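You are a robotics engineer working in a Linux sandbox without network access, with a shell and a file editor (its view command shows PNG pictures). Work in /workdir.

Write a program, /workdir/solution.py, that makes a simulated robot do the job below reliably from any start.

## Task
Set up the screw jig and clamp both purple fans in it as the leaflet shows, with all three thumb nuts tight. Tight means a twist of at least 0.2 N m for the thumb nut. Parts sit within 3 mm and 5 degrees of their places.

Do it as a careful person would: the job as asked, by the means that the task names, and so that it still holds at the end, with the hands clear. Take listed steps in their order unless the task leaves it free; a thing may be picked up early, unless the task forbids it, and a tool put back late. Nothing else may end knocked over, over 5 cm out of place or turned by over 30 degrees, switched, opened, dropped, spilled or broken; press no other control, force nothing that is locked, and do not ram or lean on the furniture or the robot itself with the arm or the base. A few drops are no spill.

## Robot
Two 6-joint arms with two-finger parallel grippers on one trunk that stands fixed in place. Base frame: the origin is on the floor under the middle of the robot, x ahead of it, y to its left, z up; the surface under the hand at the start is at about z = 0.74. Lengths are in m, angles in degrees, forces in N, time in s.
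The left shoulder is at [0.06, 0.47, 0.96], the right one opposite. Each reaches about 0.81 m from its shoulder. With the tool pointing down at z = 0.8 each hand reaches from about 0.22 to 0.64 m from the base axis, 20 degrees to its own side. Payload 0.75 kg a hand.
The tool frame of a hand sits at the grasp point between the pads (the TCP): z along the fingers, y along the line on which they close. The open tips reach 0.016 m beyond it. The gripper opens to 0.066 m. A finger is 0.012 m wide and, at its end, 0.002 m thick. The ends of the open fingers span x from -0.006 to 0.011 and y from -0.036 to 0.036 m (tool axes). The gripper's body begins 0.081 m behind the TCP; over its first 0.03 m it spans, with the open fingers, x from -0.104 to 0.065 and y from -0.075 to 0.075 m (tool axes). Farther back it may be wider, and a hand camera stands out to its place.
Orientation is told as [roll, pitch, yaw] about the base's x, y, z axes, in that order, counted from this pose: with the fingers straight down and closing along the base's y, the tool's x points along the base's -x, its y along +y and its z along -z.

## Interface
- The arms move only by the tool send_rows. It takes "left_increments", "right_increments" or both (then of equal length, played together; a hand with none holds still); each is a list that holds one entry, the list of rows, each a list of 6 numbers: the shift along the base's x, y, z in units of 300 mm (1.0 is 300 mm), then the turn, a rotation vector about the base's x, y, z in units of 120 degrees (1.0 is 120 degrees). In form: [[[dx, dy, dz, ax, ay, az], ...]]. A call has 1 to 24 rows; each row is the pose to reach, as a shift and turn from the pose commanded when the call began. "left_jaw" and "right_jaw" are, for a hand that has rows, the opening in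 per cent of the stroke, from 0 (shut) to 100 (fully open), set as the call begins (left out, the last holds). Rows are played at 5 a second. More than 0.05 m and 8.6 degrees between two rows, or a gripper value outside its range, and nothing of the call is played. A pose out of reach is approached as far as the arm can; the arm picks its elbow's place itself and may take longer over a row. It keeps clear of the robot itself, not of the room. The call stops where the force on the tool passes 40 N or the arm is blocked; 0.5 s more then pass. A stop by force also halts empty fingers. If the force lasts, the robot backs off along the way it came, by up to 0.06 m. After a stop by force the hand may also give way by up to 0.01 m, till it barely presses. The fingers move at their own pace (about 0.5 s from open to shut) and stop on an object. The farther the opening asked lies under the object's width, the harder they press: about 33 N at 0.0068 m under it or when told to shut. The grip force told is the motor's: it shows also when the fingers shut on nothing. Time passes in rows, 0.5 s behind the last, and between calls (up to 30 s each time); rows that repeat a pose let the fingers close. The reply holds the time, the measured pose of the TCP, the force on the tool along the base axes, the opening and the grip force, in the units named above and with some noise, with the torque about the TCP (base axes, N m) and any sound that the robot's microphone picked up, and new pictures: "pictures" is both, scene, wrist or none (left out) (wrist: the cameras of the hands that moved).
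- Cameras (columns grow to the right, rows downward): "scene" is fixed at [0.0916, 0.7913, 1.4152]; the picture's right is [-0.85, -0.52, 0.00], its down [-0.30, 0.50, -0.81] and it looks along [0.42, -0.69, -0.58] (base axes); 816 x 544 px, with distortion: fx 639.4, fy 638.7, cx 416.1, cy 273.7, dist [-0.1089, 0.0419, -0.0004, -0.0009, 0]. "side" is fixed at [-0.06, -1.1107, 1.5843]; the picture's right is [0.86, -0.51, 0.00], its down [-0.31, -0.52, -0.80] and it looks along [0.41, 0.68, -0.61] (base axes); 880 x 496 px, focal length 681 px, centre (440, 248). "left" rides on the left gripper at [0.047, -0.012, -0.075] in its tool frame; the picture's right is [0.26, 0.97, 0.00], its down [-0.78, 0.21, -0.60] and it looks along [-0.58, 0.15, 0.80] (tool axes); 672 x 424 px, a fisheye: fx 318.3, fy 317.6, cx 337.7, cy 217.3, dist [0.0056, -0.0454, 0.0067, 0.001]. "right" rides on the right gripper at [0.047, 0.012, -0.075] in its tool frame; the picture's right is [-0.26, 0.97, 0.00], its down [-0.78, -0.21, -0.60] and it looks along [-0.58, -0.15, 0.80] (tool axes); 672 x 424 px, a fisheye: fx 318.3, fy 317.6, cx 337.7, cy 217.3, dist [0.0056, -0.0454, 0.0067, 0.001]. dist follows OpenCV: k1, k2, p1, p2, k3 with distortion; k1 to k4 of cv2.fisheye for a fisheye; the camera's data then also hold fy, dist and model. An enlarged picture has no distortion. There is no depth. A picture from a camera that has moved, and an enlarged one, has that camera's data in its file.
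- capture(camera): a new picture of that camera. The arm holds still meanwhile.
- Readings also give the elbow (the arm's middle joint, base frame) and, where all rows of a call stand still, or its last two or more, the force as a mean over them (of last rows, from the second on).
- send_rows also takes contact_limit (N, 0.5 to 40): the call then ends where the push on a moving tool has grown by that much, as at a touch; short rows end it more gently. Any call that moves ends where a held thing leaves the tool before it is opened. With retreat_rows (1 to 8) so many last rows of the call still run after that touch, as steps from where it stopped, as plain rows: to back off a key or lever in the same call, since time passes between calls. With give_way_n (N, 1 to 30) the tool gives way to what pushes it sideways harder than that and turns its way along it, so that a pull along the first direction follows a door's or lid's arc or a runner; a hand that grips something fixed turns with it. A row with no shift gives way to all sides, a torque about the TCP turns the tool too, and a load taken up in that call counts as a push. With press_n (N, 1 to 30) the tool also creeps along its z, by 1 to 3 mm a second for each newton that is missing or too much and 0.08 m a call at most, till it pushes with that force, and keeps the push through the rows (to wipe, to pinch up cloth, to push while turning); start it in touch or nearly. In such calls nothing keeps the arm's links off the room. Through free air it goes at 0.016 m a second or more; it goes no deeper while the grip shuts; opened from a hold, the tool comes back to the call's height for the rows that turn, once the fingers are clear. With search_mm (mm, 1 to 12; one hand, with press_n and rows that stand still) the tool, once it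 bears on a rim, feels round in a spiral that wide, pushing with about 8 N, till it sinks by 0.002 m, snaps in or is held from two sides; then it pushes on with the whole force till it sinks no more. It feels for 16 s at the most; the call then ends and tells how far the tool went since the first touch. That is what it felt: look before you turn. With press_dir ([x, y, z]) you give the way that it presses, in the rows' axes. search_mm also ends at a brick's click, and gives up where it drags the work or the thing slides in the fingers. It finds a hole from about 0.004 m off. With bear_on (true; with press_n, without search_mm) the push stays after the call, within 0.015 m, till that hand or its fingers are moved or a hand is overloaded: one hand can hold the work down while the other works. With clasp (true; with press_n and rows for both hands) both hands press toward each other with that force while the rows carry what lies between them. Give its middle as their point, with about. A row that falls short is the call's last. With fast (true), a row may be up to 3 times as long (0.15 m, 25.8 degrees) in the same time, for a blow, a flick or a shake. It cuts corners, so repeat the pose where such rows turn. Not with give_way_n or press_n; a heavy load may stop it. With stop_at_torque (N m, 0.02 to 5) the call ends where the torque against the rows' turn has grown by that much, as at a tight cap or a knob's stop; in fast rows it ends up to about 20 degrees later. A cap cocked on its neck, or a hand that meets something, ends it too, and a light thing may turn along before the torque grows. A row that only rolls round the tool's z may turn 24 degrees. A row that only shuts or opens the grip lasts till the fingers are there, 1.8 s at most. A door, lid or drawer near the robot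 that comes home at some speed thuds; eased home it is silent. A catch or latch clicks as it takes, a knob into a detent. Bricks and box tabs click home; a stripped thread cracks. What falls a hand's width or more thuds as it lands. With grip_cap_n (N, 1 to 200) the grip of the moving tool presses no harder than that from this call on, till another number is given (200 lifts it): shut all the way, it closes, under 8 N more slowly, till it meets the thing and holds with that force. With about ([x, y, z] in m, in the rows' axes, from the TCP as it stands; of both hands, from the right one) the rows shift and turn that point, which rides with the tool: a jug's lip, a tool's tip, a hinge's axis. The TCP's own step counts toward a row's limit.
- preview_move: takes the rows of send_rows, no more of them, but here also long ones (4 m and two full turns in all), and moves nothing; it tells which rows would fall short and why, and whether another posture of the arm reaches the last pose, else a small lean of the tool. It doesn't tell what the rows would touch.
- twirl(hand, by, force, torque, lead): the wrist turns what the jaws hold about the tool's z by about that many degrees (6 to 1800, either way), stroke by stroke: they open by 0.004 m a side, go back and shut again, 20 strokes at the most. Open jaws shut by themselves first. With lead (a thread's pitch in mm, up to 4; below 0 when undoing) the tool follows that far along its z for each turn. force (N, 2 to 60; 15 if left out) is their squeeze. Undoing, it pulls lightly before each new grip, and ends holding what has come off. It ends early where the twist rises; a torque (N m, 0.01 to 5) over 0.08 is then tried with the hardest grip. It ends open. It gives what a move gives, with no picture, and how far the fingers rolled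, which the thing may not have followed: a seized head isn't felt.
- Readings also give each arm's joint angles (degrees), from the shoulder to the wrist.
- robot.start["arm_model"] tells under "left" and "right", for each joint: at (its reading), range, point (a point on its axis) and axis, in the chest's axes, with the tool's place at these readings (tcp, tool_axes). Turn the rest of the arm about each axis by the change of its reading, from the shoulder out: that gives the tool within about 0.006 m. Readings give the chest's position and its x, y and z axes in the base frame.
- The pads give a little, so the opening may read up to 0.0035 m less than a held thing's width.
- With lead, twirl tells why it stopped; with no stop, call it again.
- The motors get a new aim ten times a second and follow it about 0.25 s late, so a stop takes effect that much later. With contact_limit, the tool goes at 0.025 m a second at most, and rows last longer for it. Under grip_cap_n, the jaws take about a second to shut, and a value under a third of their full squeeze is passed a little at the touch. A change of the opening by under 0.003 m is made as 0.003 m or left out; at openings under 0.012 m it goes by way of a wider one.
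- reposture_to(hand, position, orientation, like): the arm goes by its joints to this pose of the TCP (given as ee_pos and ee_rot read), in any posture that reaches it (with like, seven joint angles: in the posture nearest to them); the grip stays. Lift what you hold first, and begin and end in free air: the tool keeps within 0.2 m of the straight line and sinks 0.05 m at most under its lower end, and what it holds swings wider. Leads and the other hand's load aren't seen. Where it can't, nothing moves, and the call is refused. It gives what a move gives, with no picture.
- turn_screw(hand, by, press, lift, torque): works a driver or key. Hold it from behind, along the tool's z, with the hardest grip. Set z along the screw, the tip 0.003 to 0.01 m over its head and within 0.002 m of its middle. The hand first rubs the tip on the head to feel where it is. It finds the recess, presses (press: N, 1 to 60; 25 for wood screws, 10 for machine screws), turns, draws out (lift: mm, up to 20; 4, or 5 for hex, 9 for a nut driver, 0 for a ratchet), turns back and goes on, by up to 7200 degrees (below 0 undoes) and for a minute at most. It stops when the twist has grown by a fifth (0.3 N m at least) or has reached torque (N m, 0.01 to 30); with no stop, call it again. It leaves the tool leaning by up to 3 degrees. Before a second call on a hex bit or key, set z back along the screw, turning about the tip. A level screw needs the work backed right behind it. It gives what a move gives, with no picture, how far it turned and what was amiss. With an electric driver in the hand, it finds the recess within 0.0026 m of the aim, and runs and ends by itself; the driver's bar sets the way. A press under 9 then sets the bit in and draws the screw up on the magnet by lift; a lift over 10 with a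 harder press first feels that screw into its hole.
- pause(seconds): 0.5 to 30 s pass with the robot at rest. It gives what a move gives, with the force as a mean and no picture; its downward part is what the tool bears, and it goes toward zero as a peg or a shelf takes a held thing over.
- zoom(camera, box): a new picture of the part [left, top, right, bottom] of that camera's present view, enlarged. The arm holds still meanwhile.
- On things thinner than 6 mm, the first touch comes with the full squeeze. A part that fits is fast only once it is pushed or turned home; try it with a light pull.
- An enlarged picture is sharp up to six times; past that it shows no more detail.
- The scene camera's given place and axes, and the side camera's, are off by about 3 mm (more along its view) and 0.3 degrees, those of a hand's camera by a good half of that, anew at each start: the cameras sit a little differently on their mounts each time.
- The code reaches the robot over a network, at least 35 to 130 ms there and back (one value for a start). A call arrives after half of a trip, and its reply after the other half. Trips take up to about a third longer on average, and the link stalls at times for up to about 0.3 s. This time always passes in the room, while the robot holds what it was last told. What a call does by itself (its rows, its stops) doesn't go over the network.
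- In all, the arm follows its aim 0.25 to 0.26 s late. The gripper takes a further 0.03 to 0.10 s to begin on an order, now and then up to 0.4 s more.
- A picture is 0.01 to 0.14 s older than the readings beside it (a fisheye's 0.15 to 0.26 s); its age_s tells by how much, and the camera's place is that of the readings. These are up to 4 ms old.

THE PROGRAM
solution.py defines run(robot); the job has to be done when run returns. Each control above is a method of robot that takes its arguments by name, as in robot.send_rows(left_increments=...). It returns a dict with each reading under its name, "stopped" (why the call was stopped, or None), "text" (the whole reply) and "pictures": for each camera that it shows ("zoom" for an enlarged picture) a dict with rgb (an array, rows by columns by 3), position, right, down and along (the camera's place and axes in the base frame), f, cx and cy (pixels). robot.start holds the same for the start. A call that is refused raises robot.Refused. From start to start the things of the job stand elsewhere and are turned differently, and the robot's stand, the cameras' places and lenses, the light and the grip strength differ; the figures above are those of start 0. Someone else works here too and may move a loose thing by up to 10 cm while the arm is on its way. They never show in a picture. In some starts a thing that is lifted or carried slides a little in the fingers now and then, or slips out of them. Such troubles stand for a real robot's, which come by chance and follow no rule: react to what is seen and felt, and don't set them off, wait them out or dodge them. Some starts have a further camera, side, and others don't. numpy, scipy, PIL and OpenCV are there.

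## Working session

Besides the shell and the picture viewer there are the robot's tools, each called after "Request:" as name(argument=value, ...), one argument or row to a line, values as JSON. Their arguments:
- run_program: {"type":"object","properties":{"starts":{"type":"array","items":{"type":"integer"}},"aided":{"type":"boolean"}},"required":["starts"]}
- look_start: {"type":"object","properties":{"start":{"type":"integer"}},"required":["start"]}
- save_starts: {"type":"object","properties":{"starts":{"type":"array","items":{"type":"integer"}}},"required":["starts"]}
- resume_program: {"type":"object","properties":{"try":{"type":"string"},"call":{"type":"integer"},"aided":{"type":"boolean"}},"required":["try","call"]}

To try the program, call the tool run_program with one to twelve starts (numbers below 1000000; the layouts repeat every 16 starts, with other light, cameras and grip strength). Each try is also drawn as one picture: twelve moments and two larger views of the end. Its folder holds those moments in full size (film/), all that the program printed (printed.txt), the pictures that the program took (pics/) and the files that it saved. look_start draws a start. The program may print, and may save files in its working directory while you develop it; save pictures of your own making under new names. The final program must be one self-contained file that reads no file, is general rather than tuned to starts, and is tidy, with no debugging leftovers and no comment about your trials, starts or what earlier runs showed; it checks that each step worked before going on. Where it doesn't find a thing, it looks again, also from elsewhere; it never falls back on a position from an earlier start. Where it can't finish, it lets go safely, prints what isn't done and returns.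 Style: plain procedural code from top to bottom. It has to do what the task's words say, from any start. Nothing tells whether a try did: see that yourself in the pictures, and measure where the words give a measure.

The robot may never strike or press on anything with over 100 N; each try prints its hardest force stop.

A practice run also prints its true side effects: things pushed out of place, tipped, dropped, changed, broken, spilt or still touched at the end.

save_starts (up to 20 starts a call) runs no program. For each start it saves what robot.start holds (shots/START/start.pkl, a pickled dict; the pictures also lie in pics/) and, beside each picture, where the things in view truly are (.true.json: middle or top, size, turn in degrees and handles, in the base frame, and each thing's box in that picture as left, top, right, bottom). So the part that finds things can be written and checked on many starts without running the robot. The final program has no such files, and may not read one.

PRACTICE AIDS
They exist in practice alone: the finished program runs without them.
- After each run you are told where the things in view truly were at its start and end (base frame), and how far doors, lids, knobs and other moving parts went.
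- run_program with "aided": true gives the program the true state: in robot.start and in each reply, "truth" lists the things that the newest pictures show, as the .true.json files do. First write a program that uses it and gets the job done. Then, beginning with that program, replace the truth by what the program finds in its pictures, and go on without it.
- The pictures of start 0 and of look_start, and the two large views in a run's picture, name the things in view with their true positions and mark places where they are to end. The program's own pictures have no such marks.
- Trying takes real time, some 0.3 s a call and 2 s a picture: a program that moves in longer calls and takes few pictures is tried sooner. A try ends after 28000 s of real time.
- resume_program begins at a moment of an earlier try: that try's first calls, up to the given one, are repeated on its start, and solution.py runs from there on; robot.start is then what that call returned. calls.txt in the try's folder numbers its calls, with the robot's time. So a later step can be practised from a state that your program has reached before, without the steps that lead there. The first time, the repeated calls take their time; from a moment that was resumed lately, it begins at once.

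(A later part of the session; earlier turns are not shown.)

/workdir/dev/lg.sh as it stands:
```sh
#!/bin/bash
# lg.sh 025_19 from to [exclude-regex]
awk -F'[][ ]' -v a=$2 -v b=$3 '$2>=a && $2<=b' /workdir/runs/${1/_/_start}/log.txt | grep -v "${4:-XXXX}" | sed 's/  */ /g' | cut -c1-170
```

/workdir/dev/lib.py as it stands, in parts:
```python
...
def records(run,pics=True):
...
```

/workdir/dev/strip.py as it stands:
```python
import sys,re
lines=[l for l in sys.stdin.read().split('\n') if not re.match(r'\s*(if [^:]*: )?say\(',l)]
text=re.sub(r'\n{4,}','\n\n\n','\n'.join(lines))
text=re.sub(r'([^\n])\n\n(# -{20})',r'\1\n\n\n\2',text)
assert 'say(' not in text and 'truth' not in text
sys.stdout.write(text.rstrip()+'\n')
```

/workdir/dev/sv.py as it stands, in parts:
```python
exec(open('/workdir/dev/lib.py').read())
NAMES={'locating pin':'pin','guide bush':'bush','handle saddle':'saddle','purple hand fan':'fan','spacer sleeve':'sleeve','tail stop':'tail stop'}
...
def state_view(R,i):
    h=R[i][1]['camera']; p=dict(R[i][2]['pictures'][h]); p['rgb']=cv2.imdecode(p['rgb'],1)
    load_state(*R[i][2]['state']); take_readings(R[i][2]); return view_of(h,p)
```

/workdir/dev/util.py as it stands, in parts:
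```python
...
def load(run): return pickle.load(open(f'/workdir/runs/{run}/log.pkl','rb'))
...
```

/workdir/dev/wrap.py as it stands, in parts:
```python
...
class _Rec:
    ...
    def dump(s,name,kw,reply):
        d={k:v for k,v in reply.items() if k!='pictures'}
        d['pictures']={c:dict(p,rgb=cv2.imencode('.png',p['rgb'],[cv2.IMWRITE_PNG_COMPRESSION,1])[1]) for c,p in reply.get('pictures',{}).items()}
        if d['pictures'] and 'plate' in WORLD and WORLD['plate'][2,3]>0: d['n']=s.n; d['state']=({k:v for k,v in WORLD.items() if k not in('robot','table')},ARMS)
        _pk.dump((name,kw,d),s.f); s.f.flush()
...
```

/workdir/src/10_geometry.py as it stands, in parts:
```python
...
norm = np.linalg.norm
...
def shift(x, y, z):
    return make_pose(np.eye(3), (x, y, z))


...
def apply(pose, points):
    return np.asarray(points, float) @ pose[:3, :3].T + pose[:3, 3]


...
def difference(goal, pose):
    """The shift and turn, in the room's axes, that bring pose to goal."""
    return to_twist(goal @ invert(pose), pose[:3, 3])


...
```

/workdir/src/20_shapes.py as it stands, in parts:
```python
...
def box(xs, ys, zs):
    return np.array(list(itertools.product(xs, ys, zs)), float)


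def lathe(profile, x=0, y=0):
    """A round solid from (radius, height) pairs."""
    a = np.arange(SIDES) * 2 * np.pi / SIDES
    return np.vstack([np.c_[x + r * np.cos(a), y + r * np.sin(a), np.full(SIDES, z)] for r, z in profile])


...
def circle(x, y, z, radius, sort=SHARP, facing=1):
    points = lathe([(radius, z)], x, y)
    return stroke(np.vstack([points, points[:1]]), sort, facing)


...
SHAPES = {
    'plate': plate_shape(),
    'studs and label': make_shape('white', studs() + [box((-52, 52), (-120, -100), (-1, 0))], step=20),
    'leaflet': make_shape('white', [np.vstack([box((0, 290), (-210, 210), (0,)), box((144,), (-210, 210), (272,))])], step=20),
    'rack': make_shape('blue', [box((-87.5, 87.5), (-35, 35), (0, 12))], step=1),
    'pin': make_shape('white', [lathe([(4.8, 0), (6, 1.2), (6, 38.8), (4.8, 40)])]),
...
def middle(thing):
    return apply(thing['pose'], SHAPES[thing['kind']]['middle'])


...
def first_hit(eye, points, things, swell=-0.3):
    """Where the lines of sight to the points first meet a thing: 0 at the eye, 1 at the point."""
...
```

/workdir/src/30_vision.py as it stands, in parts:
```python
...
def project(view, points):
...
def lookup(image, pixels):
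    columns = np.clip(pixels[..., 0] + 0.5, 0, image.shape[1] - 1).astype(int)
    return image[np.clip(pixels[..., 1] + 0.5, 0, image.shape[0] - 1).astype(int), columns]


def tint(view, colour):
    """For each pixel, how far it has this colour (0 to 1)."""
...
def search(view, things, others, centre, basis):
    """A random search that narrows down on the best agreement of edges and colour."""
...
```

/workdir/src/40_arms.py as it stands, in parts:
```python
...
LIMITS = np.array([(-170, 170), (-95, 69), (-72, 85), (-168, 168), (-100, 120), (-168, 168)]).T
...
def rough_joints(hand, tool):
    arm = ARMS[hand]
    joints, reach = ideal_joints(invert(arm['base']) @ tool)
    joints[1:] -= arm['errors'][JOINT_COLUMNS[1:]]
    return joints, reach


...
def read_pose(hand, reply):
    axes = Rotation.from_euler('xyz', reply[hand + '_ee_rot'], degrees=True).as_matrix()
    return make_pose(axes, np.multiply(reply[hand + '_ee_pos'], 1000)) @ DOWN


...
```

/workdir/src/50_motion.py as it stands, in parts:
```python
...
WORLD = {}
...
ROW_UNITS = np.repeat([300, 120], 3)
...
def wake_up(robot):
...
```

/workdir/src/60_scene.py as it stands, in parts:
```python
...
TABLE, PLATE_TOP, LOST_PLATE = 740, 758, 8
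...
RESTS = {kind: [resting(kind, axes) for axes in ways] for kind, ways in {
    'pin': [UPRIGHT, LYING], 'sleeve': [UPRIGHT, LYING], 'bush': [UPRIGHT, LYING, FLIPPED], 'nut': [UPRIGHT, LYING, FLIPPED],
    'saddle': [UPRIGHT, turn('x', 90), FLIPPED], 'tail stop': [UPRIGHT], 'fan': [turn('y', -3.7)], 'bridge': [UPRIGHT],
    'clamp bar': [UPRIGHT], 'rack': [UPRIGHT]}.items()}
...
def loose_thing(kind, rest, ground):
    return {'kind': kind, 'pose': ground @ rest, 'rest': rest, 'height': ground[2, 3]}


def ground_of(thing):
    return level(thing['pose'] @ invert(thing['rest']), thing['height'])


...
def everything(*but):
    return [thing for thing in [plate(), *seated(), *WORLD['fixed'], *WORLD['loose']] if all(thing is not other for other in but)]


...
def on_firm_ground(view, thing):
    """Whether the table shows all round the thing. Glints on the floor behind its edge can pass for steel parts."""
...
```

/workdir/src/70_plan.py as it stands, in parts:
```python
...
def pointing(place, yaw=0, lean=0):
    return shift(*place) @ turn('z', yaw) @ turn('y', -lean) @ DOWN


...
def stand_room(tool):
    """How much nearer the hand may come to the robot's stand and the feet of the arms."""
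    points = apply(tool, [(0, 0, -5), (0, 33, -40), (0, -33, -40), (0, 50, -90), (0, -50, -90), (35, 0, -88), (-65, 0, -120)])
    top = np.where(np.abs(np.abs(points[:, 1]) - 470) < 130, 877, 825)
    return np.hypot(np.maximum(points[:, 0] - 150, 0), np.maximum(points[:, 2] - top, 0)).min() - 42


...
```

```bash
cd /workdir && cat dev/x8.py; head -c 2500 runs/024_start10/log.txt; cat build.sh
```

```text
def do_job():
    import re,pickle
    out=[]; now=read_pose('left',WORLD['robot'].start); first=True
    for y,yaw,lean in [(235,0,0),(235,-45,0),(235,-90,0),(235,-180,0),(235,0,-20),(235,0,-40),(235,0,20),(235,-180,20),(235,-90,20),(470,0,0),(470,0,-20),(470,0,20),(470,90,0),(50,0,0),(50,-90,0),(50,-60,30)]:
        res=[]
        for x in (180,200,220,240,260,280):
            zs=[960,900]+list(range(870,750,-6))
            rows=[(difference(pointing((x,y,z),yaw,lean),now)/ROW_UNITS).tolist() for z in zs]
            try: t=WORLD['robot'].preview_move(left_increments=[rows])['text']
            except Exception as e: t='REF '+str(e)
            out.append((x,y,yaw,lean,zs,t))
    pickle.dump(out,open('prev.pkl','wb'))
    return 'probe'
[96 0] Error Traceback (most recent call last):
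  File "solution.py", line 2062, in run
    try: _run(rec)
         ~~~~^^^^^
  File "solution.py", line 2002, in run
    park(hand)
    ~~~~^^^^^^
  File "solution.py", line 1425, in park
    lift_clear(hand)
    ~~~~~~~~~~^^^^^^
  File "solution.py", line 1404, in lift_clear
    if clearance(shapes, everything(), 4) < 4 or lowest(shapes) < TABLE + 10:
                         ~~~~~~~~~~^^
  File "solution.py", line 840, in everything
    return [thing for thing in [plate(), *seated(), *WORLD['fixed'], *WORLD['loose']] if all(thing is not other for other in but)]
                                ~~~~~^^
  File "solution.py", line 832, in plate
    return thing_at('plate', WORLD['plate'])
                             ~~~~~^^^^^^^^^
KeyError: 'plate'

[96 0] real 37.75 cpu 0.85 MB 118
#!/bin/bash
# build.sh            -> final solution ; build.sh dev [extra files] -> with the development wrapper
cd /workdir
if [ "$1" = dev ]; then shift; cat src/*.py "$@" dev/wrap.py > solution.py; else cat src/*.py | python3 dev/strip.py > solution.py; fi
python3 -m py_compile solution.py && wc -l solution.py
```

```bash
cd /workdir && cat > dev/x9.py <<'E'

def run(robot):
    import pickle
    wake_up(robot)
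    out=[]; now=read_pose('left',robot.start); rng=np.random.default_rng(1)
    while len(out)<1000:
        x,y,yaw,lean=rng.uniform(190,420),rng.uniform(-200,560),rng.uniform(-180,180),rng.uniform(-58,58)
        low=pointing((x,y,755),yaw,lean); j,reach=rough_joints('left',low)
        if reach>595 or (j<LIMITS[0]).any() or (j>LIMITS[1]).any() or j[4]<12 or abs(j[5])>160 or stand_room(low)>70: continue
        zs=list(np.linspace(962,755,24))
        rows=[(difference(pointing((x,y,z),yaw,lean),now)/ROW_UNITS).tolist() for z in zs]
        try: t=robot.preview_move(left_increments=[rows])['text']
        except Exception as e: t='REF '+str(e)
        out.append((x,y,yaw,lean,zs,t))
    pickle.dump(out,open('prev.pkl','wb'))
E
./build.sh dev dev/x9.py
```

```text
2157 solution.py
```

Request:
run_program(
  starts=[10],
)

```text
start 10: the program ran to its end; ended at 74 s after 1000 calls; force stops 0; side effects: none; picture: runs/026_start10/film.png
truly, at the start (base frame, m): jig plate middle [0.395, 0.0, 0.781], turned -90.0 degrees; locating pin middle [0.327, 0.235, 0.76], turned -138.0 degrees; guide bush middle [0.281, 0.439, 0.75], turned -45.0 degrees; locating pin middle [0.196, 0.235, 0.76], turned 51.0 degrees; guide bush middle [0.242, 0.171, 0.75], turned -139.0 degrees; locating pin middle [0.236, 0.424, 0.76], turned 8.0 degrees; guide bush middle [0.224, 0.114, 0.75], turned 106.0 degrees; locating pin middle [0.279, 0.477, 0.76], turned -147.0 degrees; guide bush middle [0.228, 0.05, 0.75], turned 174.0 degrees; handle saddle middle [0.212, -0.022, 0.749], turned 175.0 degrees; purple hand fan middle [0.448, 0.234, 0.761], turned -90.0 degrees; spacer sleeve middle [0.238, -0.075, 0.756], turned 26.0 degrees; handle saddle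 middle [0.318, -0.525, 0.749], turned -17.0 degrees; purple hand fan middle [0.448, 0.366, 0.761], turned -75.0 degrees; spacer sleeve middle [0.558, -0.108, 0.756], turned -147.0 degrees; tail stop middle [0.357, -0.342, 0.75], turned -21.0 degrees
truly, at the end (base frame, m): jig plate middle [0.395, 0.0, 0.781], turned -90.0 degrees; locating pin middle [0.327, 0.235, 0.76], turned -138.0 degrees; guide bush middle [0.281, 0.439, 0.75], turned -45.0 degrees; locating pin middle [0.196, 0.235, 0.76], turned 51.0 degrees; guide bush middle [0.242, 0.171, 0.75], turned -139.0 degrees; locating pin middle [0.236, 0.424, 0.76], turned 8.0 degrees; guide bush middle [0.224, 0.114, 0.75], turned 106.0 degrees; locating pin middle [0.279, 0.477, 0.76], turned -147.0 degrees; guide bush middle [0.228, 0.05, 0.75], turned 174.0 degrees; handle saddle middle [0.212, -0.022, 0.749], turned 175.0 degrees; purple hand fan middle [0.448, 0.234, 0.761], turned -90.0 degrees; spacer sleeve middle [0.238, -0.075, 0.756], turned 26.0 degrees; handle saddle middle [0.318, -0.525, 0.749], turned -17.0 degrees; purple hand fan middle [0.448, 0.366, 0.761], turned -75.0 degrees; spacer sleeve middle [0.558, -0.108, 0.756], turned -147.0 degrees; tail stop middle [0.357, -0.342, 0.75], turned -21.0 degrees
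```

```bash
cd /workdir && cat > dev/q2.py <<'E'
exec(open('/workdir/dev/lib.py').read())
import re,collections
D=pickle.load(open('runs/026_start10/prev.pkl','rb'))
print(collections.Counter(re.sub(r'[\d.]+','N',d[5])[:140] for d in D).most_common(12))
for d in D[:6]: print(np.round(d[:4]),d[5][:500])
E
python3 dev/q2.py
```

```text
[('every row is in reach', 465), ('left hand would fall short: row N, N, N, N, N, N, N, N, N, N, N, N, N, N, N, N, N, N, N, N, N, N, N, N (row N: joint N at its end (N is at t', 103), ("left hand would fall short: row N, N, N, N, N, N, N, N, N (row N: the arm would meet the robot's body; short by N m and N degrees; no clear ", 63), ("left hand would fall short: row N, N, N, N, N, N, N, N, N, N (row N: the arm would meet the robot's body; short by N m and N degrees; no cle", 51), ("left hand would fall short: row N, N, N, N, N, N, N, N (row N: the arm would meet the robot's body; short by N m and N degrees; no clear pos", 48), ("left hand would fall short: row N, N, N, N, N, N, N (row N: the arm would meet the robot's body; short by N m and N degrees; no clear postur", 32), ("left hand would fall short: row N, N, N, N (row N: the arm would meet the robot's body; short by N m and N degrees; no clear posture reaches", 31), ("left hand would fall short: row N, N, N, N, N (row N: the arm would meet the robot's body; short by N m and N degrees; no clear posture reac", 27), ("left hand would fall short: row N, N, N, N, N, N (row N: the arm would meet the robot's body; short by N m and N degrees; no clear posture r", 23), ("left hand would fall short: row N, N, N (row N: the arm would meet the robot's body; short by N m and N degrees; no clear posture reaches th", 20), ("left hand would fall short: row N (row N: the arm would meet the robot's body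; short by N m and N degrees; no clear posture reaches the last", 14), ("left hand would fall short: row N, N (row N: the arm would meet the robot's body; short by N m and N degrees; no clear posture reaches the l", 13)]
[266. 399. -71.  -5.] every row is in reach
[ 221.  106. -107.  -28.] left hand would fall short: row 17, 18, 19, 20, 21, 22, 23, 24 (row 17: the arm would meet the robot's body; short by 0.004 m and 0.0 degrees; no clear posture reaches the last pose from here; it does with the tool turned by [8.0, 26.0, 14.0] degrees about the base axes)
[227. 537.   6. -45.] every row is in reach
[199. 202. -15. -51.] left hand would fall short: row 16, 17, 18, 19, 20, 21, 22, 23, 24 (row 16: the arm would meet the robot's body; short by 0.003 m and 0.0 degrees; another posture of the arm reaches the last pose)
[ 234.  410. -111.  -49.] left hand would fall short: row 16, 17, 18, 19, 20, 21, 22, 23, 24 (row 16: the arm would meet the robot's body; short by 0.009 m and 0.0 degrees; no clear posture reaches the last pose from here; it does with the tool turned by [7.0, 19.0, 22.0] degrees about the base axes)
[276.  41.  69. -37.] every row is in reach
```

```bash
cd /workdir && cat > dev/q2.py <<'E'
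exec(open('/workdir/dev/lib.py').read())
import re,collections
from scipy.optimize import minimize
D=pickle.load(open('runs/026_start10/prev.pkl','rb'))
B=[];F=[]
for x,y,yaw,lean,zs,t in D:
    m=re.search(r"\(row (\d+): the arm would meet the robot's body; short by ([\d.]+)",t)
    if m and int(m[1])>1: B.append((x,y,zs[int(m[1])-1]+min(1000*float(m[2]),9),yaw,lean))
    elif t.startswith('every'): F.append((x,y,755,yaw,lean))
B=np.array(B);F=np.array(F); print(len(B),len(F))
TB=np.array([pointing(b[:3],b[3],b[4]) for b in B]); TF=np.array([pointing(b[:3],b[3],b[4]) for b in F])
r=np.array([stand_room(t) for t in TB]); f=np.array([stand_room(t) for t in TF])
print('old: boundary room pct',np.percentile(r,[0,5,25,50,75,95,100]),'free',np.percentile(f,[0,1,5,25]))
pickle.dump((B,F,TB,TF),open('dev/body.pkl','wb'))
# spheres in the tool frame against a stepped box
def room(T,p):
    S=p[4:].reshape(-1,4); S=np.vstack([S,S*[1,-1,1,1]])
    P=np.einsum('nij,kj->nki',T[:,:3,:3],S[:,:3])+T[:,None,:3,3]
    dx=np.maximum(P[...,0]-150,0); dy=np.maximum(np.abs(np.abs(P[...,1])-470)-p[2],0)
    low=np.hypot(dx,np.maximum(P[...,2]-p[0],0)); high=np.sqrt(np.maximum(P[...,0]-p[3],0)**2+dy**2+np.maximum(P[...,2]-p[1],0)**2)
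    return (np.minimum(low,high)-S[:,3]).min(1)
p0=np.r_[825,877,100,150, 0,0,-5,42, 0,33,-40,42, 0,50,-90,42, 35,0,-88,42, -85,0,-120,50, 0,0,-160,50]
def loss(p): return np.log1p((room(TB,p)/5)**2).sum()+np.log1p((np.minimum(room(TF,p),0)/5)**2).sum()+1e-4*((p-p0)**2).sum()
p=minimize(loss,p0,method='BFGS').x
print(p[:4],p[4:].reshape(-1,4)); r=room(TB,p); print(np.percentile(r,[0,1,5,25,50,75,95,99,100]),np.percentile(room(TF,p),[0,1,5]))
for i in np.argsort(-r)[:10]: print(B[i],r[i])
E
python3 dev/q2.py
```

```text
385 465
old: boundary room pct [-40.23 -11.59   0.6    6.73  12.93  21.1   61.73] free [-24.35   2.7   13.6   25.7 ]
[798.72 878.01  43.38 124.19] [[   4.73   32.32    8.44   41.68]
 [   0.84   35.22  -32.98   58.77]
 [  -0.01   45.48  -81.92   64.4 ]
 [  50.72   -2.97  -86.64   44.5 ]
 [ -96.74   22.13 -115.56   43.67]
 [   0.     -0.   -160.     50.  ]]
[-28.05  -8.63  -5.66  -2.03   0.32   2.26   7.4   23.08  32.46] [-10.41  -3.03   0.06]
[248.88 456.26 949.   159.54 -48.11] 32.455505707172655
[192.26 300.96 953.   118.37 -52.76] 24.34418538123969
[213.74 431.34 902.   145.6  -23.18] 23.937804031576
[254.64 478.7  899.   164.12 -32.32] 23.255997819527387
[217.92 431.33 922.   -54.35  49.75] 23.04792553850333
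[207.1  389.66 917.   179.83 -40.88] 20.99699006723865
[224.9  481.53 915.   152.21 -41.92] 17.41388304896948
[254.24   6.2  800.    44.87  35.01] 12.382667730631802
[195.22 524.86 870.   -16.81 -27.16] 12.298074078693539
[ 234.13  525.79  889.   -134.95  -33.1 ] 11.29631874828332
```

```bash
cd /workdir && cat > dev/q3.py <<'E'
exec(open('/workdir/dev/lib.py').read())
from scipy.optimize import minimize
B,F,TB,TF=pickle.load(open('dev/body.pkl','rb'))
def room(T,p,S):
    P=np.einsum('nij,kj->nki',T[:,:3,:3],S)+T[:,None,:3,3]
    dy=np.maximum(np.abs(np.abs(P[...,1])-470)-p[3],0)
    low=np.hypot(np.maximum(P[...,0]-p[0],0),np.maximum(P[...,2]-p[1],0)); high=np.sqrt(np.maximum(P[...,0]-p[4],0)**2+dy**2+np.maximum(P[...,2]-p[2],0)**2)
    return np.minimum(low,high).min(1)-p[5]
def report(name,f,p0):
    def loss(p): return np.log1p((f(TB,p)/5)**2).sum()+np.log1p((np.minimum(f(TF,p),0)/5)**2).sum()+1e-4*((p-p0)**2).sum()
    p=minimize(loss,p0,method='Powell').x; p=minimize(loss,p,method='BFGS').x; r=f(TB,p); low=B[:,2]<860
    print(name,p.round(),'\n  ',np.percentile(r[low],[0,1,5,25,50,75,95,99,100]),np.percentile(f(TF,p),[0,1,5]))
    return p
S=np.vstack([box((-24,24),(-76,76),(-106,-78)),box((-32,32),(-28,28),(-215,-106)),box((66,),(-26,2),(-100,-73)),box((-112,),(-23,23),(-142,-96)),box((0,),(-36,36),(16,))])
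report('corners',lambda T,p:room(T,p,S),np.r_[150.,800,877,60,130,25])
def f2(T,p):
    S=p[6:].reshape(-1,3); return room(T,p,np.vstack([S,S*[1,-1,1]]))
report('points',f2,np.r_[150.,800,877,45,125,42, 5,32,8, 0,65,-85, 50,0,-87, -97,22,-116])
def f3(T,p):
    S=p[6:].reshape(-1,3); S=np.vstack([S,S*[1,-1,1]]);P=np.einsum('nij,kj->nki',T[:,:3,:3],S)+T[:,None,:3,3]
    top=np.where(np.abs(np.abs(P[...,1])-470)<p[3],p[2],p[1]); return np.hypot(np.maximum(P[...,0]-p[0],0),np.maximum(P[...,2]-top,0)).min(1)-p[5]
report('step',f3,np.r_[150.,800,877,90,125,42, 5,32,8, 0,65,-85, 50,0,-87, -97,22,-116])
E
python3 dev/q3.py
```

```text
corners [183. 946. 877.  60. 130.   0.] 
   [-0.   -0.   -0.   -0.   -0.   -0.   -0.   -0.    0.08] [-0. -0. -0.]
points [ 161.  802.  882.   51.  138.   43.    2.   26.   -2.    2.   56.  -75.   42.   -0.  -81.  -90.   11. -113.] 
   [-26.61 -12.11  -6.04  -2.16   0.06   3.06   8.58  16.36  21.63] [-8.78 -5.54  0.17]
step [ 161.  810.  861.   86.  125.   33.    2.   35.   -3.   -2.   57.  -72.   45.   18.  -84.  -92.   16. -113.] 
   [-33.16 -19.76  -7.12  -2.08  -0.03   3.24  11.63  17.55  23.11] [-4.78 -2.29  3.11]
```

```bash
cd /workdir && grep -n "bush" runs/025_start33/log.txt | grep -v MARK | head -20 | cut -c1-150; python3 - <<'E'
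exec(open('/workdir/dev/sv.py').read())
R=records('025_start33',False); last={}
for i,(n,kw,d) in enumerate(R[:500]):
    for t in d.get('truth',[]):
        if 'bush' in t['name'] and t['centre'][1]>0.4:
            s=(tuple(np.round(t['centre'],3)),round(t['tilt']))
            if s not in last: last[s]=1; print(i,s)
E
```

```text
25:[57 90]   identify bush 1.52 [355.6  30.1 749.8] [0. 0. 1.] None
26:[57 90]   noticed bush [355.6  30.1 749.8] [0. 0. 1.] []
27:[57 90]   identify bush 1.54 [347.3  79.  749.8] [0. 0. 1.] None
28:[57 90]   noticed bush [347.3  79.  749.8] [0. 0. 1.] []
46:[57 90]   identify bush 1.16 [479.9 430.6 749.8] [0. 0. 1.] None
47:[57 90]   noticed bush [479.9 430.6 749.8] [0. 0. 1.] []
56:[57 90]   identify bush 1.44 [572.8 553.9 749.8] [0. 0. 1.] None
57:[57 90]   noticed bush [572.8 553.9 749.8] [0. 0. 1.] []
60:[57 90]   identify bush 1.35 [479.5 425.8 749.8] [0. 0. 1.] None
61:[57 90]   noticed bush [479.5 425.8 749.8] [0. 0. 1.] ['bush']
403:[427 693]   check bush 0.89 82 0.26 0.75
422:[449 726]   check bush 0.97 91 0.22 0.69
431:[461 744]   refit bush [478.4 426.  749.8] [478.7 426.3 749.8] 0.0 1.0
432:[461 744]   identify bush 1.47 [486.6 509.6 749.8] [-0.  0. -1.] None
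433:[461 744]   noticed bush [486.6 509.6 749.8] [-0.  0. -1.] []
452:[482 775]   check bush 0.95 74 0.34 0.8
521:[567 950]   identify bush 1.16 [370.9  17.6 747.5] [-1.  0.  0.] None
538:[587 1002]   identify bush 1.3 [371.1  17.3 747.5] [-1.  0.  0.] None
555:[607 1054]   identify bush 1.25 [371.4  17.  747.5] [-1.  0.  0.] None
564:[617 1081]   identify bush 1.3 [371.   16.6 747.4] [-1.  0.  0.] True
0 ((np.float64(0.548), np.float64(0.538), np.float64(0.75)), 0)
0 ((np.float64(0.455), np.float64(0.41), np.float64(0.75)), 0)
435 ((np.float64(0.55), np.float64(0.539), np.float64(0.75)), 0)
436 ((np.float64(0.55), np.float64(0.537), np.float64(0.77)), 0)
454 ((np.float64(0.463), np.float64(0.493), np.float64(0.75)), 180)
490 ((np.float64(0.462), np.float64(0.493), np.float64(0.75)), 180)
491 ((np.float64(0.46), np.float64(0.491), np.float64(0.769)), 179)
```

```bash
cd /workdir && grep -n "nut" runs/025_start30/log.txt | head -50 | cut -c1-150 | sed 's/  */ /g'; dev/lg.sh 025_30 590 660 'settle|lock|near|way' | head -60
```

```text
40:[53 79] identify nut 1.58 [ 352. -188.9 748. ] [0. 0. 1.] None
46:[53 79] identify nut 1.28 [ 352.7 -185.8 748. ] [0. 0. 1.] None
47:[53 79] identify nut 1.01 [535.3 312.6 748. ] [0. 0. 1.] None
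55:[53 79] identify nut 1.62 [ 475.8 -252.3 748. ] [0. 0. 1.] None
56:[53 79] noticed nut [ 475.8 -252.3 748. ] [0. 0. 1.] []
73:[53 79] identify nut 1.44 [ 352.2 -188.6 748. ] [0. 0. 1.] None
74:[53 79] identify nut 1.02 [531.4 414. 754.1] [-1. 0. 0.] None
75:[53 79] identify nut 1.39 [ 352.8 -187.5 748. ] [0. 0. 1.] None
83:[53 79] identify nut 1.56 [ 706.2 -231. 748. ] [0. 0. 1.] None
84:[53 79] noticed nut [ 706.2 -231. 748. ] [0. 0. 1.] []
85:[53 79] identify nut 1.48 [ 350.8 -188.8 748. ] [0. 0. 1.] None
151:[127 234] identify nut 1.07 [531.4 324.1 748. ] [0. 0. 1.] None
194:[174 308] identify nut 1.57 [ 352.6 -188.9 748. ] [0. 0. 1.] None
212:[196 342] identify nut 1.4 [ 352. -189.7 748. ] [0. 0. 1.] None
274:[266 458] identify nut 1.03 [529.8 417.5 754.1] [-1. 0. 0.] None
322:[316 541] identify nut 1.58 [ 351.6 -187.8 748. ] [0. 0. 1.] None
323:[316 541] identify nut 1.09 [ 658.7 -588.8 748. ] [0. 0. 1.] None
375:[373 638] identify nut 1.62 [ 352.2 -187.9 748. ] [0. 0. 1.] None
532:[551 940] identify nut 1.38 [ 350.9 -189.2 748. ] [0. 0. 1.] None
587:[615 1064] MARK nut
606:[637 1101] MARK nut
627:[663 1140] check nut 0.81 126 1.22 0.9
628:[663 1140] MARK nut
648:[689 1180] check nut 0.85 154 0.31 0.88
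649:[689 1180] MARK nut
650:[689 1180] seeking nut [380 300 740] 0
653:[694 1190] seeking nut [620 300 740] 0
655:[697 1194] seeking nut [380 500 740] 0
657:[700 1198] seeking nut [620 500 740] 0
659:[703 1202] seeking nut [380 120 740] 0
662:[706 1206] seeking nut [620 120 740] 0
664:[709 1212] seeking nut [ 380 -300 740] 0
667:[713 1221] seeking nut [ 620 -300 740] 0
669:[716 1225] seeking nut [ 380 -500 740] 0
672:[719 1229] seeking nut [ 620 -500 740] 0
674:[722 1233] seeking nut [ 380 -120 740] 0
677:[725 1238] seeking nut [ 620 -120 740] 0
680:[728 1243] seeking nut [560.7 62.9 758. ] 0
684:[732 1252] seeking nut [380 300 740] 1
686:[735 1257] seeking nut [620 300 740] 1
689:[738 1263] seeking nut [380 500 740] 1
691:[742 1270] seeking nut [620 500 740] 1
693:[745 1276] seeking nut [380 120 740] 1
696:[748 1281] identify nut 1.32 [ 352.6 -189.8 748. ] [0. 0. 1.] None
697:[748 1281] seeking nut [620 120 740] 1
700:[751 1287] seeking nut [ 380 -300 740] 1
703:[755 1296] seeking nut [ 620 -300 740] 1
705:[758 1302] seeking nut [ 380 -500 740] 1
707:[762 1309] seeking nut [ 620 -500 740] 1
709:[766 1316] seeking nut [ 380 -120 740] 1
[590 1012] slide 0 [-0.4 0.7 -3.2 0.3 0.1 0.3] [-0.7 1.2 6.3]
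[591 1016] slide 1 [-0.5 0.7 -2.7 1.1 0.5 0.1] [-5.8 5. 10.8]
[592 1020] slide 2 [-0.7 1. -2.7 1.4 1.1 0.3] [-6.8 4.6 12.4]
[593 1024] slide 3 [-0.7 0.5 -2.3 1. 0.5 -0.2] [ 2.4 -0.4 13.8]
[594 1028] slide 4 [-0.7 0.7 -2. 1.2 0.7 -0.1] [-3.9 3.8 10.9]
[596 1029] held 0.87 275 [-1.5 -0.2 -2. 0.3 -2.5 0. ] 0.79
[596 1029] home False [-0.4 0.4 -5.1 4.2 0.6 0.2] 11.26
[599 1032] held 0.84 282 [ 0.7 0.1 0.8 -0.1 1.4 -0.1] 0.76
[600 1034] near [ 1.8 -0.5 -24.2 -0.6 -0.1 -0.1]
[601 1035] near [ 1.8 -0.2 -24.3 -0.1 0.1 0.2]
[602 1036] near [ 0.6 -1.4 -24.6 0.1 -0. -0. ]
[603 1037] slide 0 [ -2.2 0.1 -22. 0.1 0.2 -0.3] [-8.4 4.6 1.3]
[604 1042] slide 1 [ 1.3 0.9 -6.9 0.1 -0.2 -0. ] [1.3 0.6 1.2]
[605 1043] slide 0 [ 0.9 1. -6.8 0.3 0.3 0.4] [-1. 3. 6.5]
[606 1047] slide 1 [-0.2 0.9 -6.1 0.6 0.8 0.3] [-0.9 2.7 9.5]
[607 1051] slide 2 [-0.4 1. -5.7 0.8 1.3 0.2] [ 1.5 3. 13.2]
[608 1055] slide 3 [-0.5 0.9 -3.8 0.4 0.9 -0.5] [-1.8 2.8 7.5]
[609 1059] slide 4 [ 0.3 0.7 0.9 0.6 0.7 -0.3] [ 4.8 -3.4 3.8]
[611 1060] held 0.77 247 [-0.3 0.4 -0.8 -0.3 0.5 -0.5] 0.66
[611 1060] home True [-0.2 0.3 -0. 0. 0.6 -0.9] 1.52
[615 1064] lock left 0.84 151 1.36 4.42 [ 0.2 -2.2 -1.4 0. -0.2 -0.1]
[615 1064] check clamp bar 0.97 220 1.55 0.97
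[615 1064] MARK nut
[615 1064] plan right 3.23 False [ 2. 0. 22.2 0. -10. 0. ] [ 475.8 -252.3 740. ] [390. 0. 740.] False
[615 1064] way left [0.0]
[616 1072] way right [0.0]
[619 1077] locate 0.97 116 1.64 1.0 [-0.8 0.6 -0.2 -0. 0. -0. ]
[621 1081] settle [-1.5 -1.4 -1.9 -0.3 0.5 -0.4]
[622 1083] settle [-0.9 -0.9 -0.2 -0.3 0.6 -0.3]
[623 1084] gripped 26.8 [-1.6 -1.7 -0.2 -0.4 0.3 -0.3]
[625 1085] held 0.74 114 [ 2.4 -0.5 -0.9 0.7 1.4 -0.1] 0.78
[625 1085] way right [-7.5, 0.0]
[627 1090] lock right 0.91 285 2.54 1.33 [ 1.2 0.3 0. 0. -0.5 0.3]
[627 1090] held 0.8 130 [-0.1 0.1 -0. -0.3 -0.3 0.1] 0.85
[628 1092] near [ 1.1 2.3 -0.5 0.2 -0.3 0.3]
[629 1093] near [ 0.6 2. -2. 0.4 -0.3 -0.1]
[630 1094] near [ 0.2 0.6 -2.4 0.1 -0.2 -0.1]
[631 1095] slide 0 [-0.9 -1. -0.4 -0.2 0.1 -0.1] [-2. -2.9 1.5]
[633 1096] held 0.76 125 [ 0. -0. -0. 0. -0. -0.] 0.78
[633 1096] home True [-1.6 -2.1 -1.2 -0.4 0.3 -0.1] 2.15
[637 1101] locate 0.89 129 1.59 1.0 [ 2.1 3.5 0.4 -0. 0. -0. ]
[637 1101] MARK nut
[637 1101] plan left 0.12 True [ 2. 0. 22.2 0. -10. 0. ] [392.1 3.5 740. ] [499.3 181. 808. ] False
[637 1101] way right [0.0]
[639 1108] way left [0.0]
[643 1115] locate 0.92 109 1.6 1.0 [ 0.1 -0.1 -0.3 -0. 0. 0. ]
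[645 1118] settle [-2.4 2.6 -5.1 1. 0.6 -0.5]
[646 1120] settle [-0.9 0.4 -0.8 0.4 0.1 0. ]
[647 1121] settle [ 1.2 -4. 2.8 -0.3 -0.2 -0.1]
[648 1122] settle [ 1.4 -1.5 1.4 -0.2 -0. -0.1]
[649 1123] settle [ 0.7 -0.3 -0.2 -0.1 0. -0.1]
[650 1124] gripped 26.9 [ 0.6 1.6 0.3 -0. -0.2 0.4]
[652 1126] held 0.79 115 [-0.4 0.3 -0.2 -0.3 0.7 0. ] 0.78
[652 1126] way left [-8.3, 0.0]
[654 1130] lock left 0.74 206 1.26 0.4 [-0.5 -0.8 0.8 -0.2 -0. 0. ]
[654 1130] held 0.71 101 [ 0. -0. 0.2 0.1 0.4 -0. ] 0.66
[655 1132] near [ 0.9 -0.9 -10.4 -0.2 -0.3 0.1]
[656 1134] slide 0 [-0. -0.1 -2.1 -0. 0.3 0. ] [1.2 1.1 2.5]
[657 1135] slide 0 [-0.2 -0.7 0.7 -0.1 0.3 -0. ] [-1.8 3. 10.5]
[659 1136] held 0.68 99 [ 0.1 0. 0.1 -0.1 0.8 0. ] 0.65
```

View /workdir/runs/025_start30/film.png

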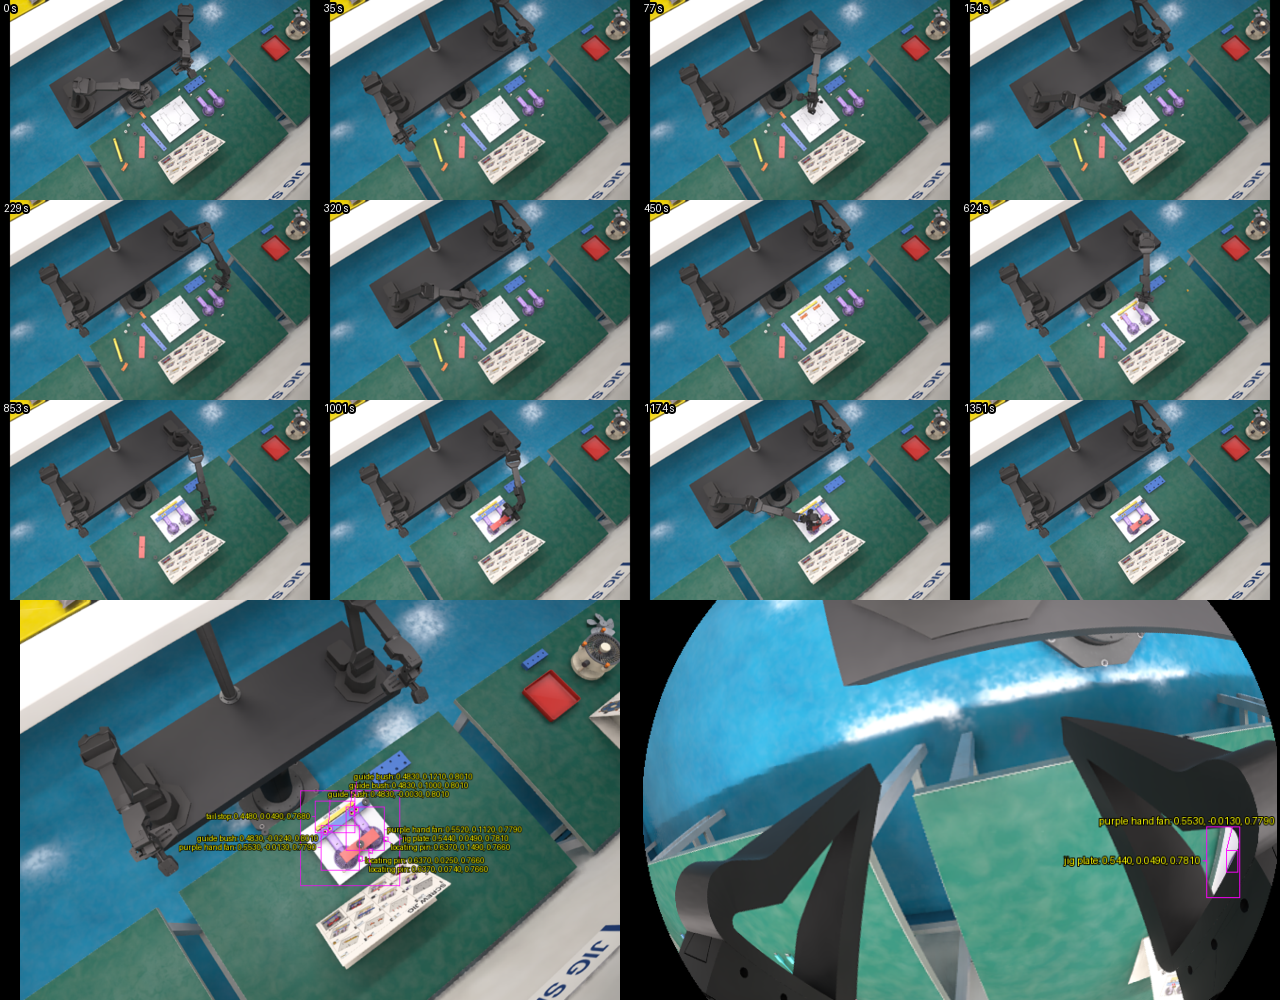

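```bash
cd /workdir && cat > dev/q4.py <<'E'
exec(open('/workdir/dev/sv.py').read())
R=records('025_start30',False); ims=[]
for i in (174,316,373,748):
    v=state_view(R,i); th=loose_thing('nut',RESTS['nut'][0],shift(352,-188.5,TABLE))
    eye, ground = v['pose'][:3, 3], ground_of(th)
    half = np.ptp(apply(th['rest'], SHAPES['nut']['cloud']), axis=0) / 2 + 6
    points = apply(ground, lathe([(1.2, 0)]).clip(-1, 1) * half)
    px = project(v, points[first_hit(eye, points, everything() + v['hand'] + [th], 1.5) > 1])
    t=lookup(tint(v,'table'),px); print(i,on_firm_ground(v,th),t.round(1),[ (o['kind'],middle(o).round()) for o in WORLD['loose'] if norm(middle(o)-middle(th))<60], [middle(o) for o in WORLD['false']])
    im=v['rgb'].copy()
    for p,k in zip(px,t): cv2.circle(im,tuple(p.round().astype(int)),1,(255,255,0) if k>.5 else (255,0,0),-1)
    c=project(v,middle(th)).astype(int); im=cv2.copyMakeBorder(im,80,80,80,80,0)[c[1]:c[1]+160,c[0]:c[0]+160]; ims.append(cv2.resize(im,None,fx=2,fy=2))
cv2.imwrite('v/a.png',np.hstack(ims)[...,::-1])
E
python3 dev/q4.py
```

```text
174 False [1. 1. 1. 1. 1. 1. 1. 1. 1. 1. 1. 1. 1. 1. 1. 1. 1. 1. 1. 0. 0. 0. 0. 0. 0. 0. 0. 0. 0. 0. 0. 0. 0. 0. 0. 0. 0. 0. 0. 0. 0. 0. 0. 0. 1. 1. 1. 1.] [] []
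316 False [1. 1. 1. 1. 1. 1. 1. 1. 1. 1. 0. 0. 0. 0. 0. 0. 0. 0. 0. 0. 0. 0. 0. 0. 0. 0. 0. 0. 0. 0. 1. 1. 1. 1. 1. 1. 1. 1. 1. 1. 1. 1. 1. 1. 1. 1. 1. 1.] [] []
373 False [1. 1. 1. 1. 1. 1. 1. 0. 0. 0. 0. 0. 0. 0. 0. 0. 0. 0. 0. 0. 0. 0. 0. 0. 0. 0. 0. 0. 0. 0. 0. 1. 1. 1. 1. 1. 1. 1. 1. 1. 1. 1. 1. 1. 1. 1. 1. 1. 1.] [] []
748 False [1. 1. 1. 1. 1. 1. 1. 1. 1. 1. 1. 1. 1. 1. 1. 1. 1. 1. 1. 0. 0. 0. 0. 0. 0. 0. 0. 0. 0. 0. 0. 0. 0. 0. 0. 0. 0. 0. 0. 0. 0. 1. 1. 1. 1. 1. 1. 1. 1.] [] []
```

View /workdir/v/a.png

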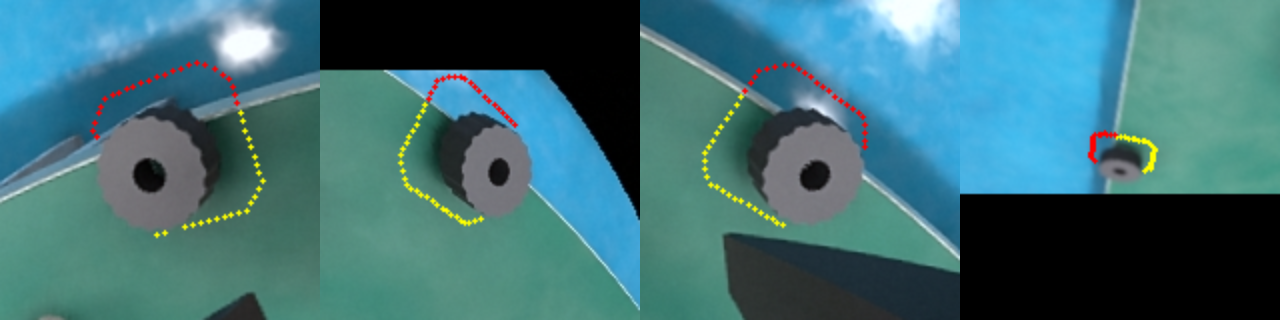

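```bash
cd /workdir && python3 dev/sum.py 025_start27; grep -n "nut again" runs/025_start*/log.txt | cut -c1-80
```

```text
025_start27 [1899 3004] real 6250.72 cpu 264.29 MB 210 | 56:pinL40w2 79:pinL30 103:pinL30w3[held0.95/2mm/4d] 129:pinL10w2 152:saddL10w2 176:saddR0> 196:saddL0w2[held0.89/2mm/4d, nothome] 230:tailR0> 252:tailL0w6 283:fanL20w1[check0.75/2.5] 310:fanL0 336:sleeR0> 356:sleeL20 385:sleeR40w8 422:bridR10> 443:bridL0w3 472:bushL10w1[held1.00/5mm/15d, nothome, FAILED while holding 13.6] 503:bushL10w2[held0.92/8mm/31d, nothome, FAILED while holding 13.6, seek, seek] 540:bushL10 561:bushL10 584:bushL0 605:bushL0w3[held0.84/6mm/5d, nothome, FAILED while holding 13.6] 637:bushL10 658:clamR40 683:nutL30 707:nutR40 730:nutR30w2 752:tigh[NOTE nut again] 1052:tigh[NOTE nut again, NOTE nut again, NOTE nut again] 1737:tigh
runs/025_start22/log.txt:684:[839 1455] NOTE nut again
runs/025_start27/log.txt:733:[867 1434] NOTE nut again
runs/025_start27/log.txt:1031:[1294 2087] NOTE nut again
runs/025_start27/log.txt:1207:[1507 2382] NOTE nut again
runs/025_start27/log.txt:1372:[1709 2661] NOTE nut again
runs/025_start29/log.txt:911:[1160 1970] NOTE nut again
runs/025_start32/log.txt:716:[937 1524] NOTE nut again
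runs/025_start34/log.txt:698:[888 1549] NOTE nut again
```

```bash
cd /workdir && dev/lg.sh 025_27 1052 1130 'settle|way' | cut -c1-150 | head -70; echo ...;  dev/lg.sh 025_27 1270 1310 'settle|way' | cut -c1-150
```

```text
[1052 1682] MARK tighten
[1052 1682] arc left 41 0.0
[1052 1682] way left [-5.8, -5.8, 0.0]
[1055 1688] lock left 0.83 174 1.54 0.73 [-0.2 1.1 -0.6 0. 0.3 -0.1]
[1055 1688] nut 0.88 119 [-0.4 0.7 -0.8] 49.21 []
[1056 1690] settle [-0.4 -0.4 -0.2 -0.2 0.6 -0.3]
[1060 1701] stroke 40 26.4 [21. 6. 5.] [ 5.4 -7.2 -1.7] [-0. 0.6 0.8 -0.9 -1.1 -0.4]
[1065 1712] lock left 0.91 166 1.25 0.62 [-0.2 -0.2 0.4 -0.1 0.2 -0.1]
[1065 1712] nut 0.62 118 [-0.4 0.4 -0.3] 48.95 []
[1066 1713] settle [ 1. -0.4 3.1 -0.5 0. -0.1]
[1067 1714] settle [ 0.2 -1.2 2.8 -0.5 -0. -0.2]
[1068 1715] settle [ 0.2 -1.2 2.7 -0.5 -0. -0.2]
[1069 1716] settle [ 0.1 -1.3 2.6 -0.5 -0. -0.3]
[1073 1727] stroke 40 26.4 [ 1. 12. 9.] [ 3.1 -6. -0.4] [-0.6 0.2 0. -0.9 -1.2 -0.5]
[1078 1739] lock left 0.87 147 1.23 0.59 [-0.2 -0.5 1.1 -0.1 0. -0.2]
[1078 1739] nut 0.68 125 [-0.4 0.6 -1.1] 47.81 []
[1079 1740] settle [-0.7 -1.9 2.6 -0.5 0.1 -0.2]
[1080 1741] settle [-0.6 -1.9 2.5 -0.5 0.1 -0.2]
[1081 1742] settle [-0.6 -2. 2.6 -0.5 0.1 -0.2]
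[1082 1743] settle [-0.5 -2. 2.6 -0.5 0.1 -0.2]
[1086 1754] stroke 40 26.4 [11. 1. 7.] [ 3. -6.6 0.6] [-0.3 0.4 0.6 -0.9 -1.3 -0.1]
[1091 1765] lock left 0.83 150 1.16 0.58 [ 0. -0.6 0.8 -0.1 0.1 -0.2]
[1091 1765] nut 0.65 122 [-0.4 0.4 -0.6] 47.23 []
[1092 1767] settle [ 0.4 -0.7 3.5 -0.3 -0.1 -0.1]
[1093 1768] settle [ 0.6 -0.8 3.5 -0.4 -0.1 -0.1]
[1094 1769] settle [ 0.8 -1. 3.3 -0.3 -0. -0.1]
[1095 1770] settle [ 0.7 -1.5 2.5 -0.4 -0.2 -0.1]
[1099 1781] stroke 40 26.4 [-1. 10. 4.] [ 3.8 -5.5 0.4] [-0.4 0.1 1. -0.8 -1.2 -0.5]
[1104 1792] lock left 0.85 151 0.97 0.57 [ 0. -0.5 0.8 -0.1 0. -0.1]
[1104 1792] nut 0.64 118 [-0.4 0.5 -0.9] 46.29 []
[1105 1793] settle [ 1.1 -0.8 2.6 -0.5 -0. -0.1]
[1106 1794] settle [ 1.1 -0.8 2.5 -0.5 -0. -0.1]
[1107 1795] settle [ 1.3 -1.2 2.2 -0.6 -0. -0.1]
[1108 1796] settle [ 1.1 -1.1 2. -0.5 -0. -0.1]
[1112 1807] stroke 40 26.4 [1. 7. 5.] [ 4.1 -5.6 0.1] [ 0.1 -0.2 0.6 -1.2 -1.1 -0.1]
[1117 1818] lock left 0.9 159 1.09 0.57 [-0.3 -0.5 0.8 -0. 0. -0.2]
[1117 1818] nut 0.63 119 [-0.4 0.5 -0.8] 45.54 []
[1118 1820] settle [-0.4 -0.2 2.8 -0.3 -0. 0. ]
[1119 1821] settle [-0.2 -0.3 2.7 -0.3 -0. 0. ]
[1120 1822] settle [-0.2 -0.4 2.7 -0.3 -0. 0. ]
[1121 1823] settle [-0.1 -0.4 2.7 -0.3 -0.1 0. ]
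[1125 1834] stroke 40 26.4 [14. -6. 1.] [ 5.4 -6.8 -0.2] [ 0. 0.2 0.3 -1.1 -1.3 0.2]
[1130 1845] lock left 0.89 162 1.08 0.57 [-0.2 -0.2 0.1 -0.1 0.2 -0.1]
[1130 1845] nut 0.64 121 [-0.5 0.4 -0.8] 44.72 []
...
[1270 2054] lock left 0.92 175 1.52 0.57 [-0.6 -0.1 1. -0.2 -0.3 -0.1]
[1270 2054] nut 0.64 122 [-0.4 0.4 0.2] 41.9 []
[1271 2056] settle [-1.5 -0.4 2.7 -0.5 0.3 -0. ]
[1272 2057] settle [-0.7 -1.9 2.8 -0.8 0.1 -0. ]
[1273 2058] settle [-0.8 -1.8 2.8 -0.8 0.1 -0.1]
[1274 2059] settle [-0.9 -1.8 2.6 -0.7 0.2 -0. ]
[1276 2061] stroke 3 26.4 [ -3. -11. 7.] [-3.4 4.3 -3. ] [-1.5 -1.9 -0.4 -0.3 0.5 -0.7]
[1277 2062] stroke 6 26.4 [5. 9. 9.] [-2.7 6. 3.7] [-3.9 -2.6 -0.7 -0.1 0.5 -0.6]
[1278 2064] stroke 9 24.8 [ 8. 2. 10.] [ 6.3 0.7 -0.8] [-8. -2.4 -0.9 0.3 0.9 -0.6]
[1279 2065] stroke 12 21.2 [ -1. -24. 12.] [12.9 -7.8 0. ] [-11.5 -0.1 -1. 1.2 1.4 -1.2]
[1282 2070] lock left 0.9 154 0.61 0.57 [ 0. -0.1 0.4 -0. 0. -0.1]
[1282 2070] nut 0.59 111 [-0.4 0.7 -0.2] 41.75 []
[1283 2071] settle [-2.2 -0.8 3.5 -0.6 0.2 -0.3]
[1284 2072] settle [-2.1 -0.9 3.4 -0.6 0.2 -0.3]
[1285 2073] settle [-1.9 -1. 3.1 -0.6 0.3 -0.3]
[1286 2074] settle [-1.8 -1.1 3.2 -0.6 0.2 -0.3]
[1288 2076] stroke 3 26.4 [14. 8. 11.] [-2.7 2.2 -2.4] [-1.7 -1.9 -0.5 -0.3 0.5 -0.7]
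[1289 2078] stroke 6 26.4 [19. 1. 20.] [ 0.7 3.5 -4.6] [-3.1 -2.3 -1.6 0. 0.6 -1.1]
[1290 2079] stroke 9 24.8 [13. -5. 17.] [4.7 0.7 0. ] [-7.9 -2.2 -1.5 0.5 1.1 -0.9]
[1291 2081] stroke 12 21.2 [-12. -26. 4.] [ 7.6 -3. 0.2] [-11.7 0.6 -1.7 1.2 1.3 -0.7]
[1294 2087] NOTE nut again
[1294 2087] way left [0.0]
[1297 2092] lock left 0.95 298 0.76 3.57 [-0.7 0.8 0.2 0.1 0.1 -0.1]
[1297 2092] arc left 41 0.0
[1297 2092] way left [0.0]
[1300 2098] lock left 0.9 173 1.55 1.07 [ 0.8 -0.4 -0.6 -0.1 0.3 0.2]
[1300 2098] nut 0.77 110 [-0.4 0.4 0.1] 41.84 []
[1301 2100] settle [-2. 1.7 -1.8 -0.4 1.5 0.2]
[1302 2101] settle [-0.7 0.9 0.1 -0.1 0.5 -0.3]
[1304 2104] stroke 3 26.4 [ 4. 8. 14.] [ 3. -1.1 6.6] [-1.7 -2.2 0.1 -0. -0. -0.8]
[1305 2105] stroke 6 26.8 [18. 7. 30.] [ 4.3 -0.4 -0.3] [-4.4 -3.2 0.1 0.4 0.2 -1.8]
[1306 2107] stroke 9 26.0 [ -4. -16. 37.] [ 7.1 0.5 -5.6] [-8.7 -3. 0.1 1. 0.6 -2.1]
[1309 2110] lock left 0.92 153 0.75 0.72 [ 0.1 -0.7 0.6 -0. -0. -0.1]
[1309 2110] nut 0.64 118 [-0.4 0.5 0.1] 41.92 []
[1310 2115] settle [ 2.1 -1. 1. 0.4 -0.7 0.3]
```

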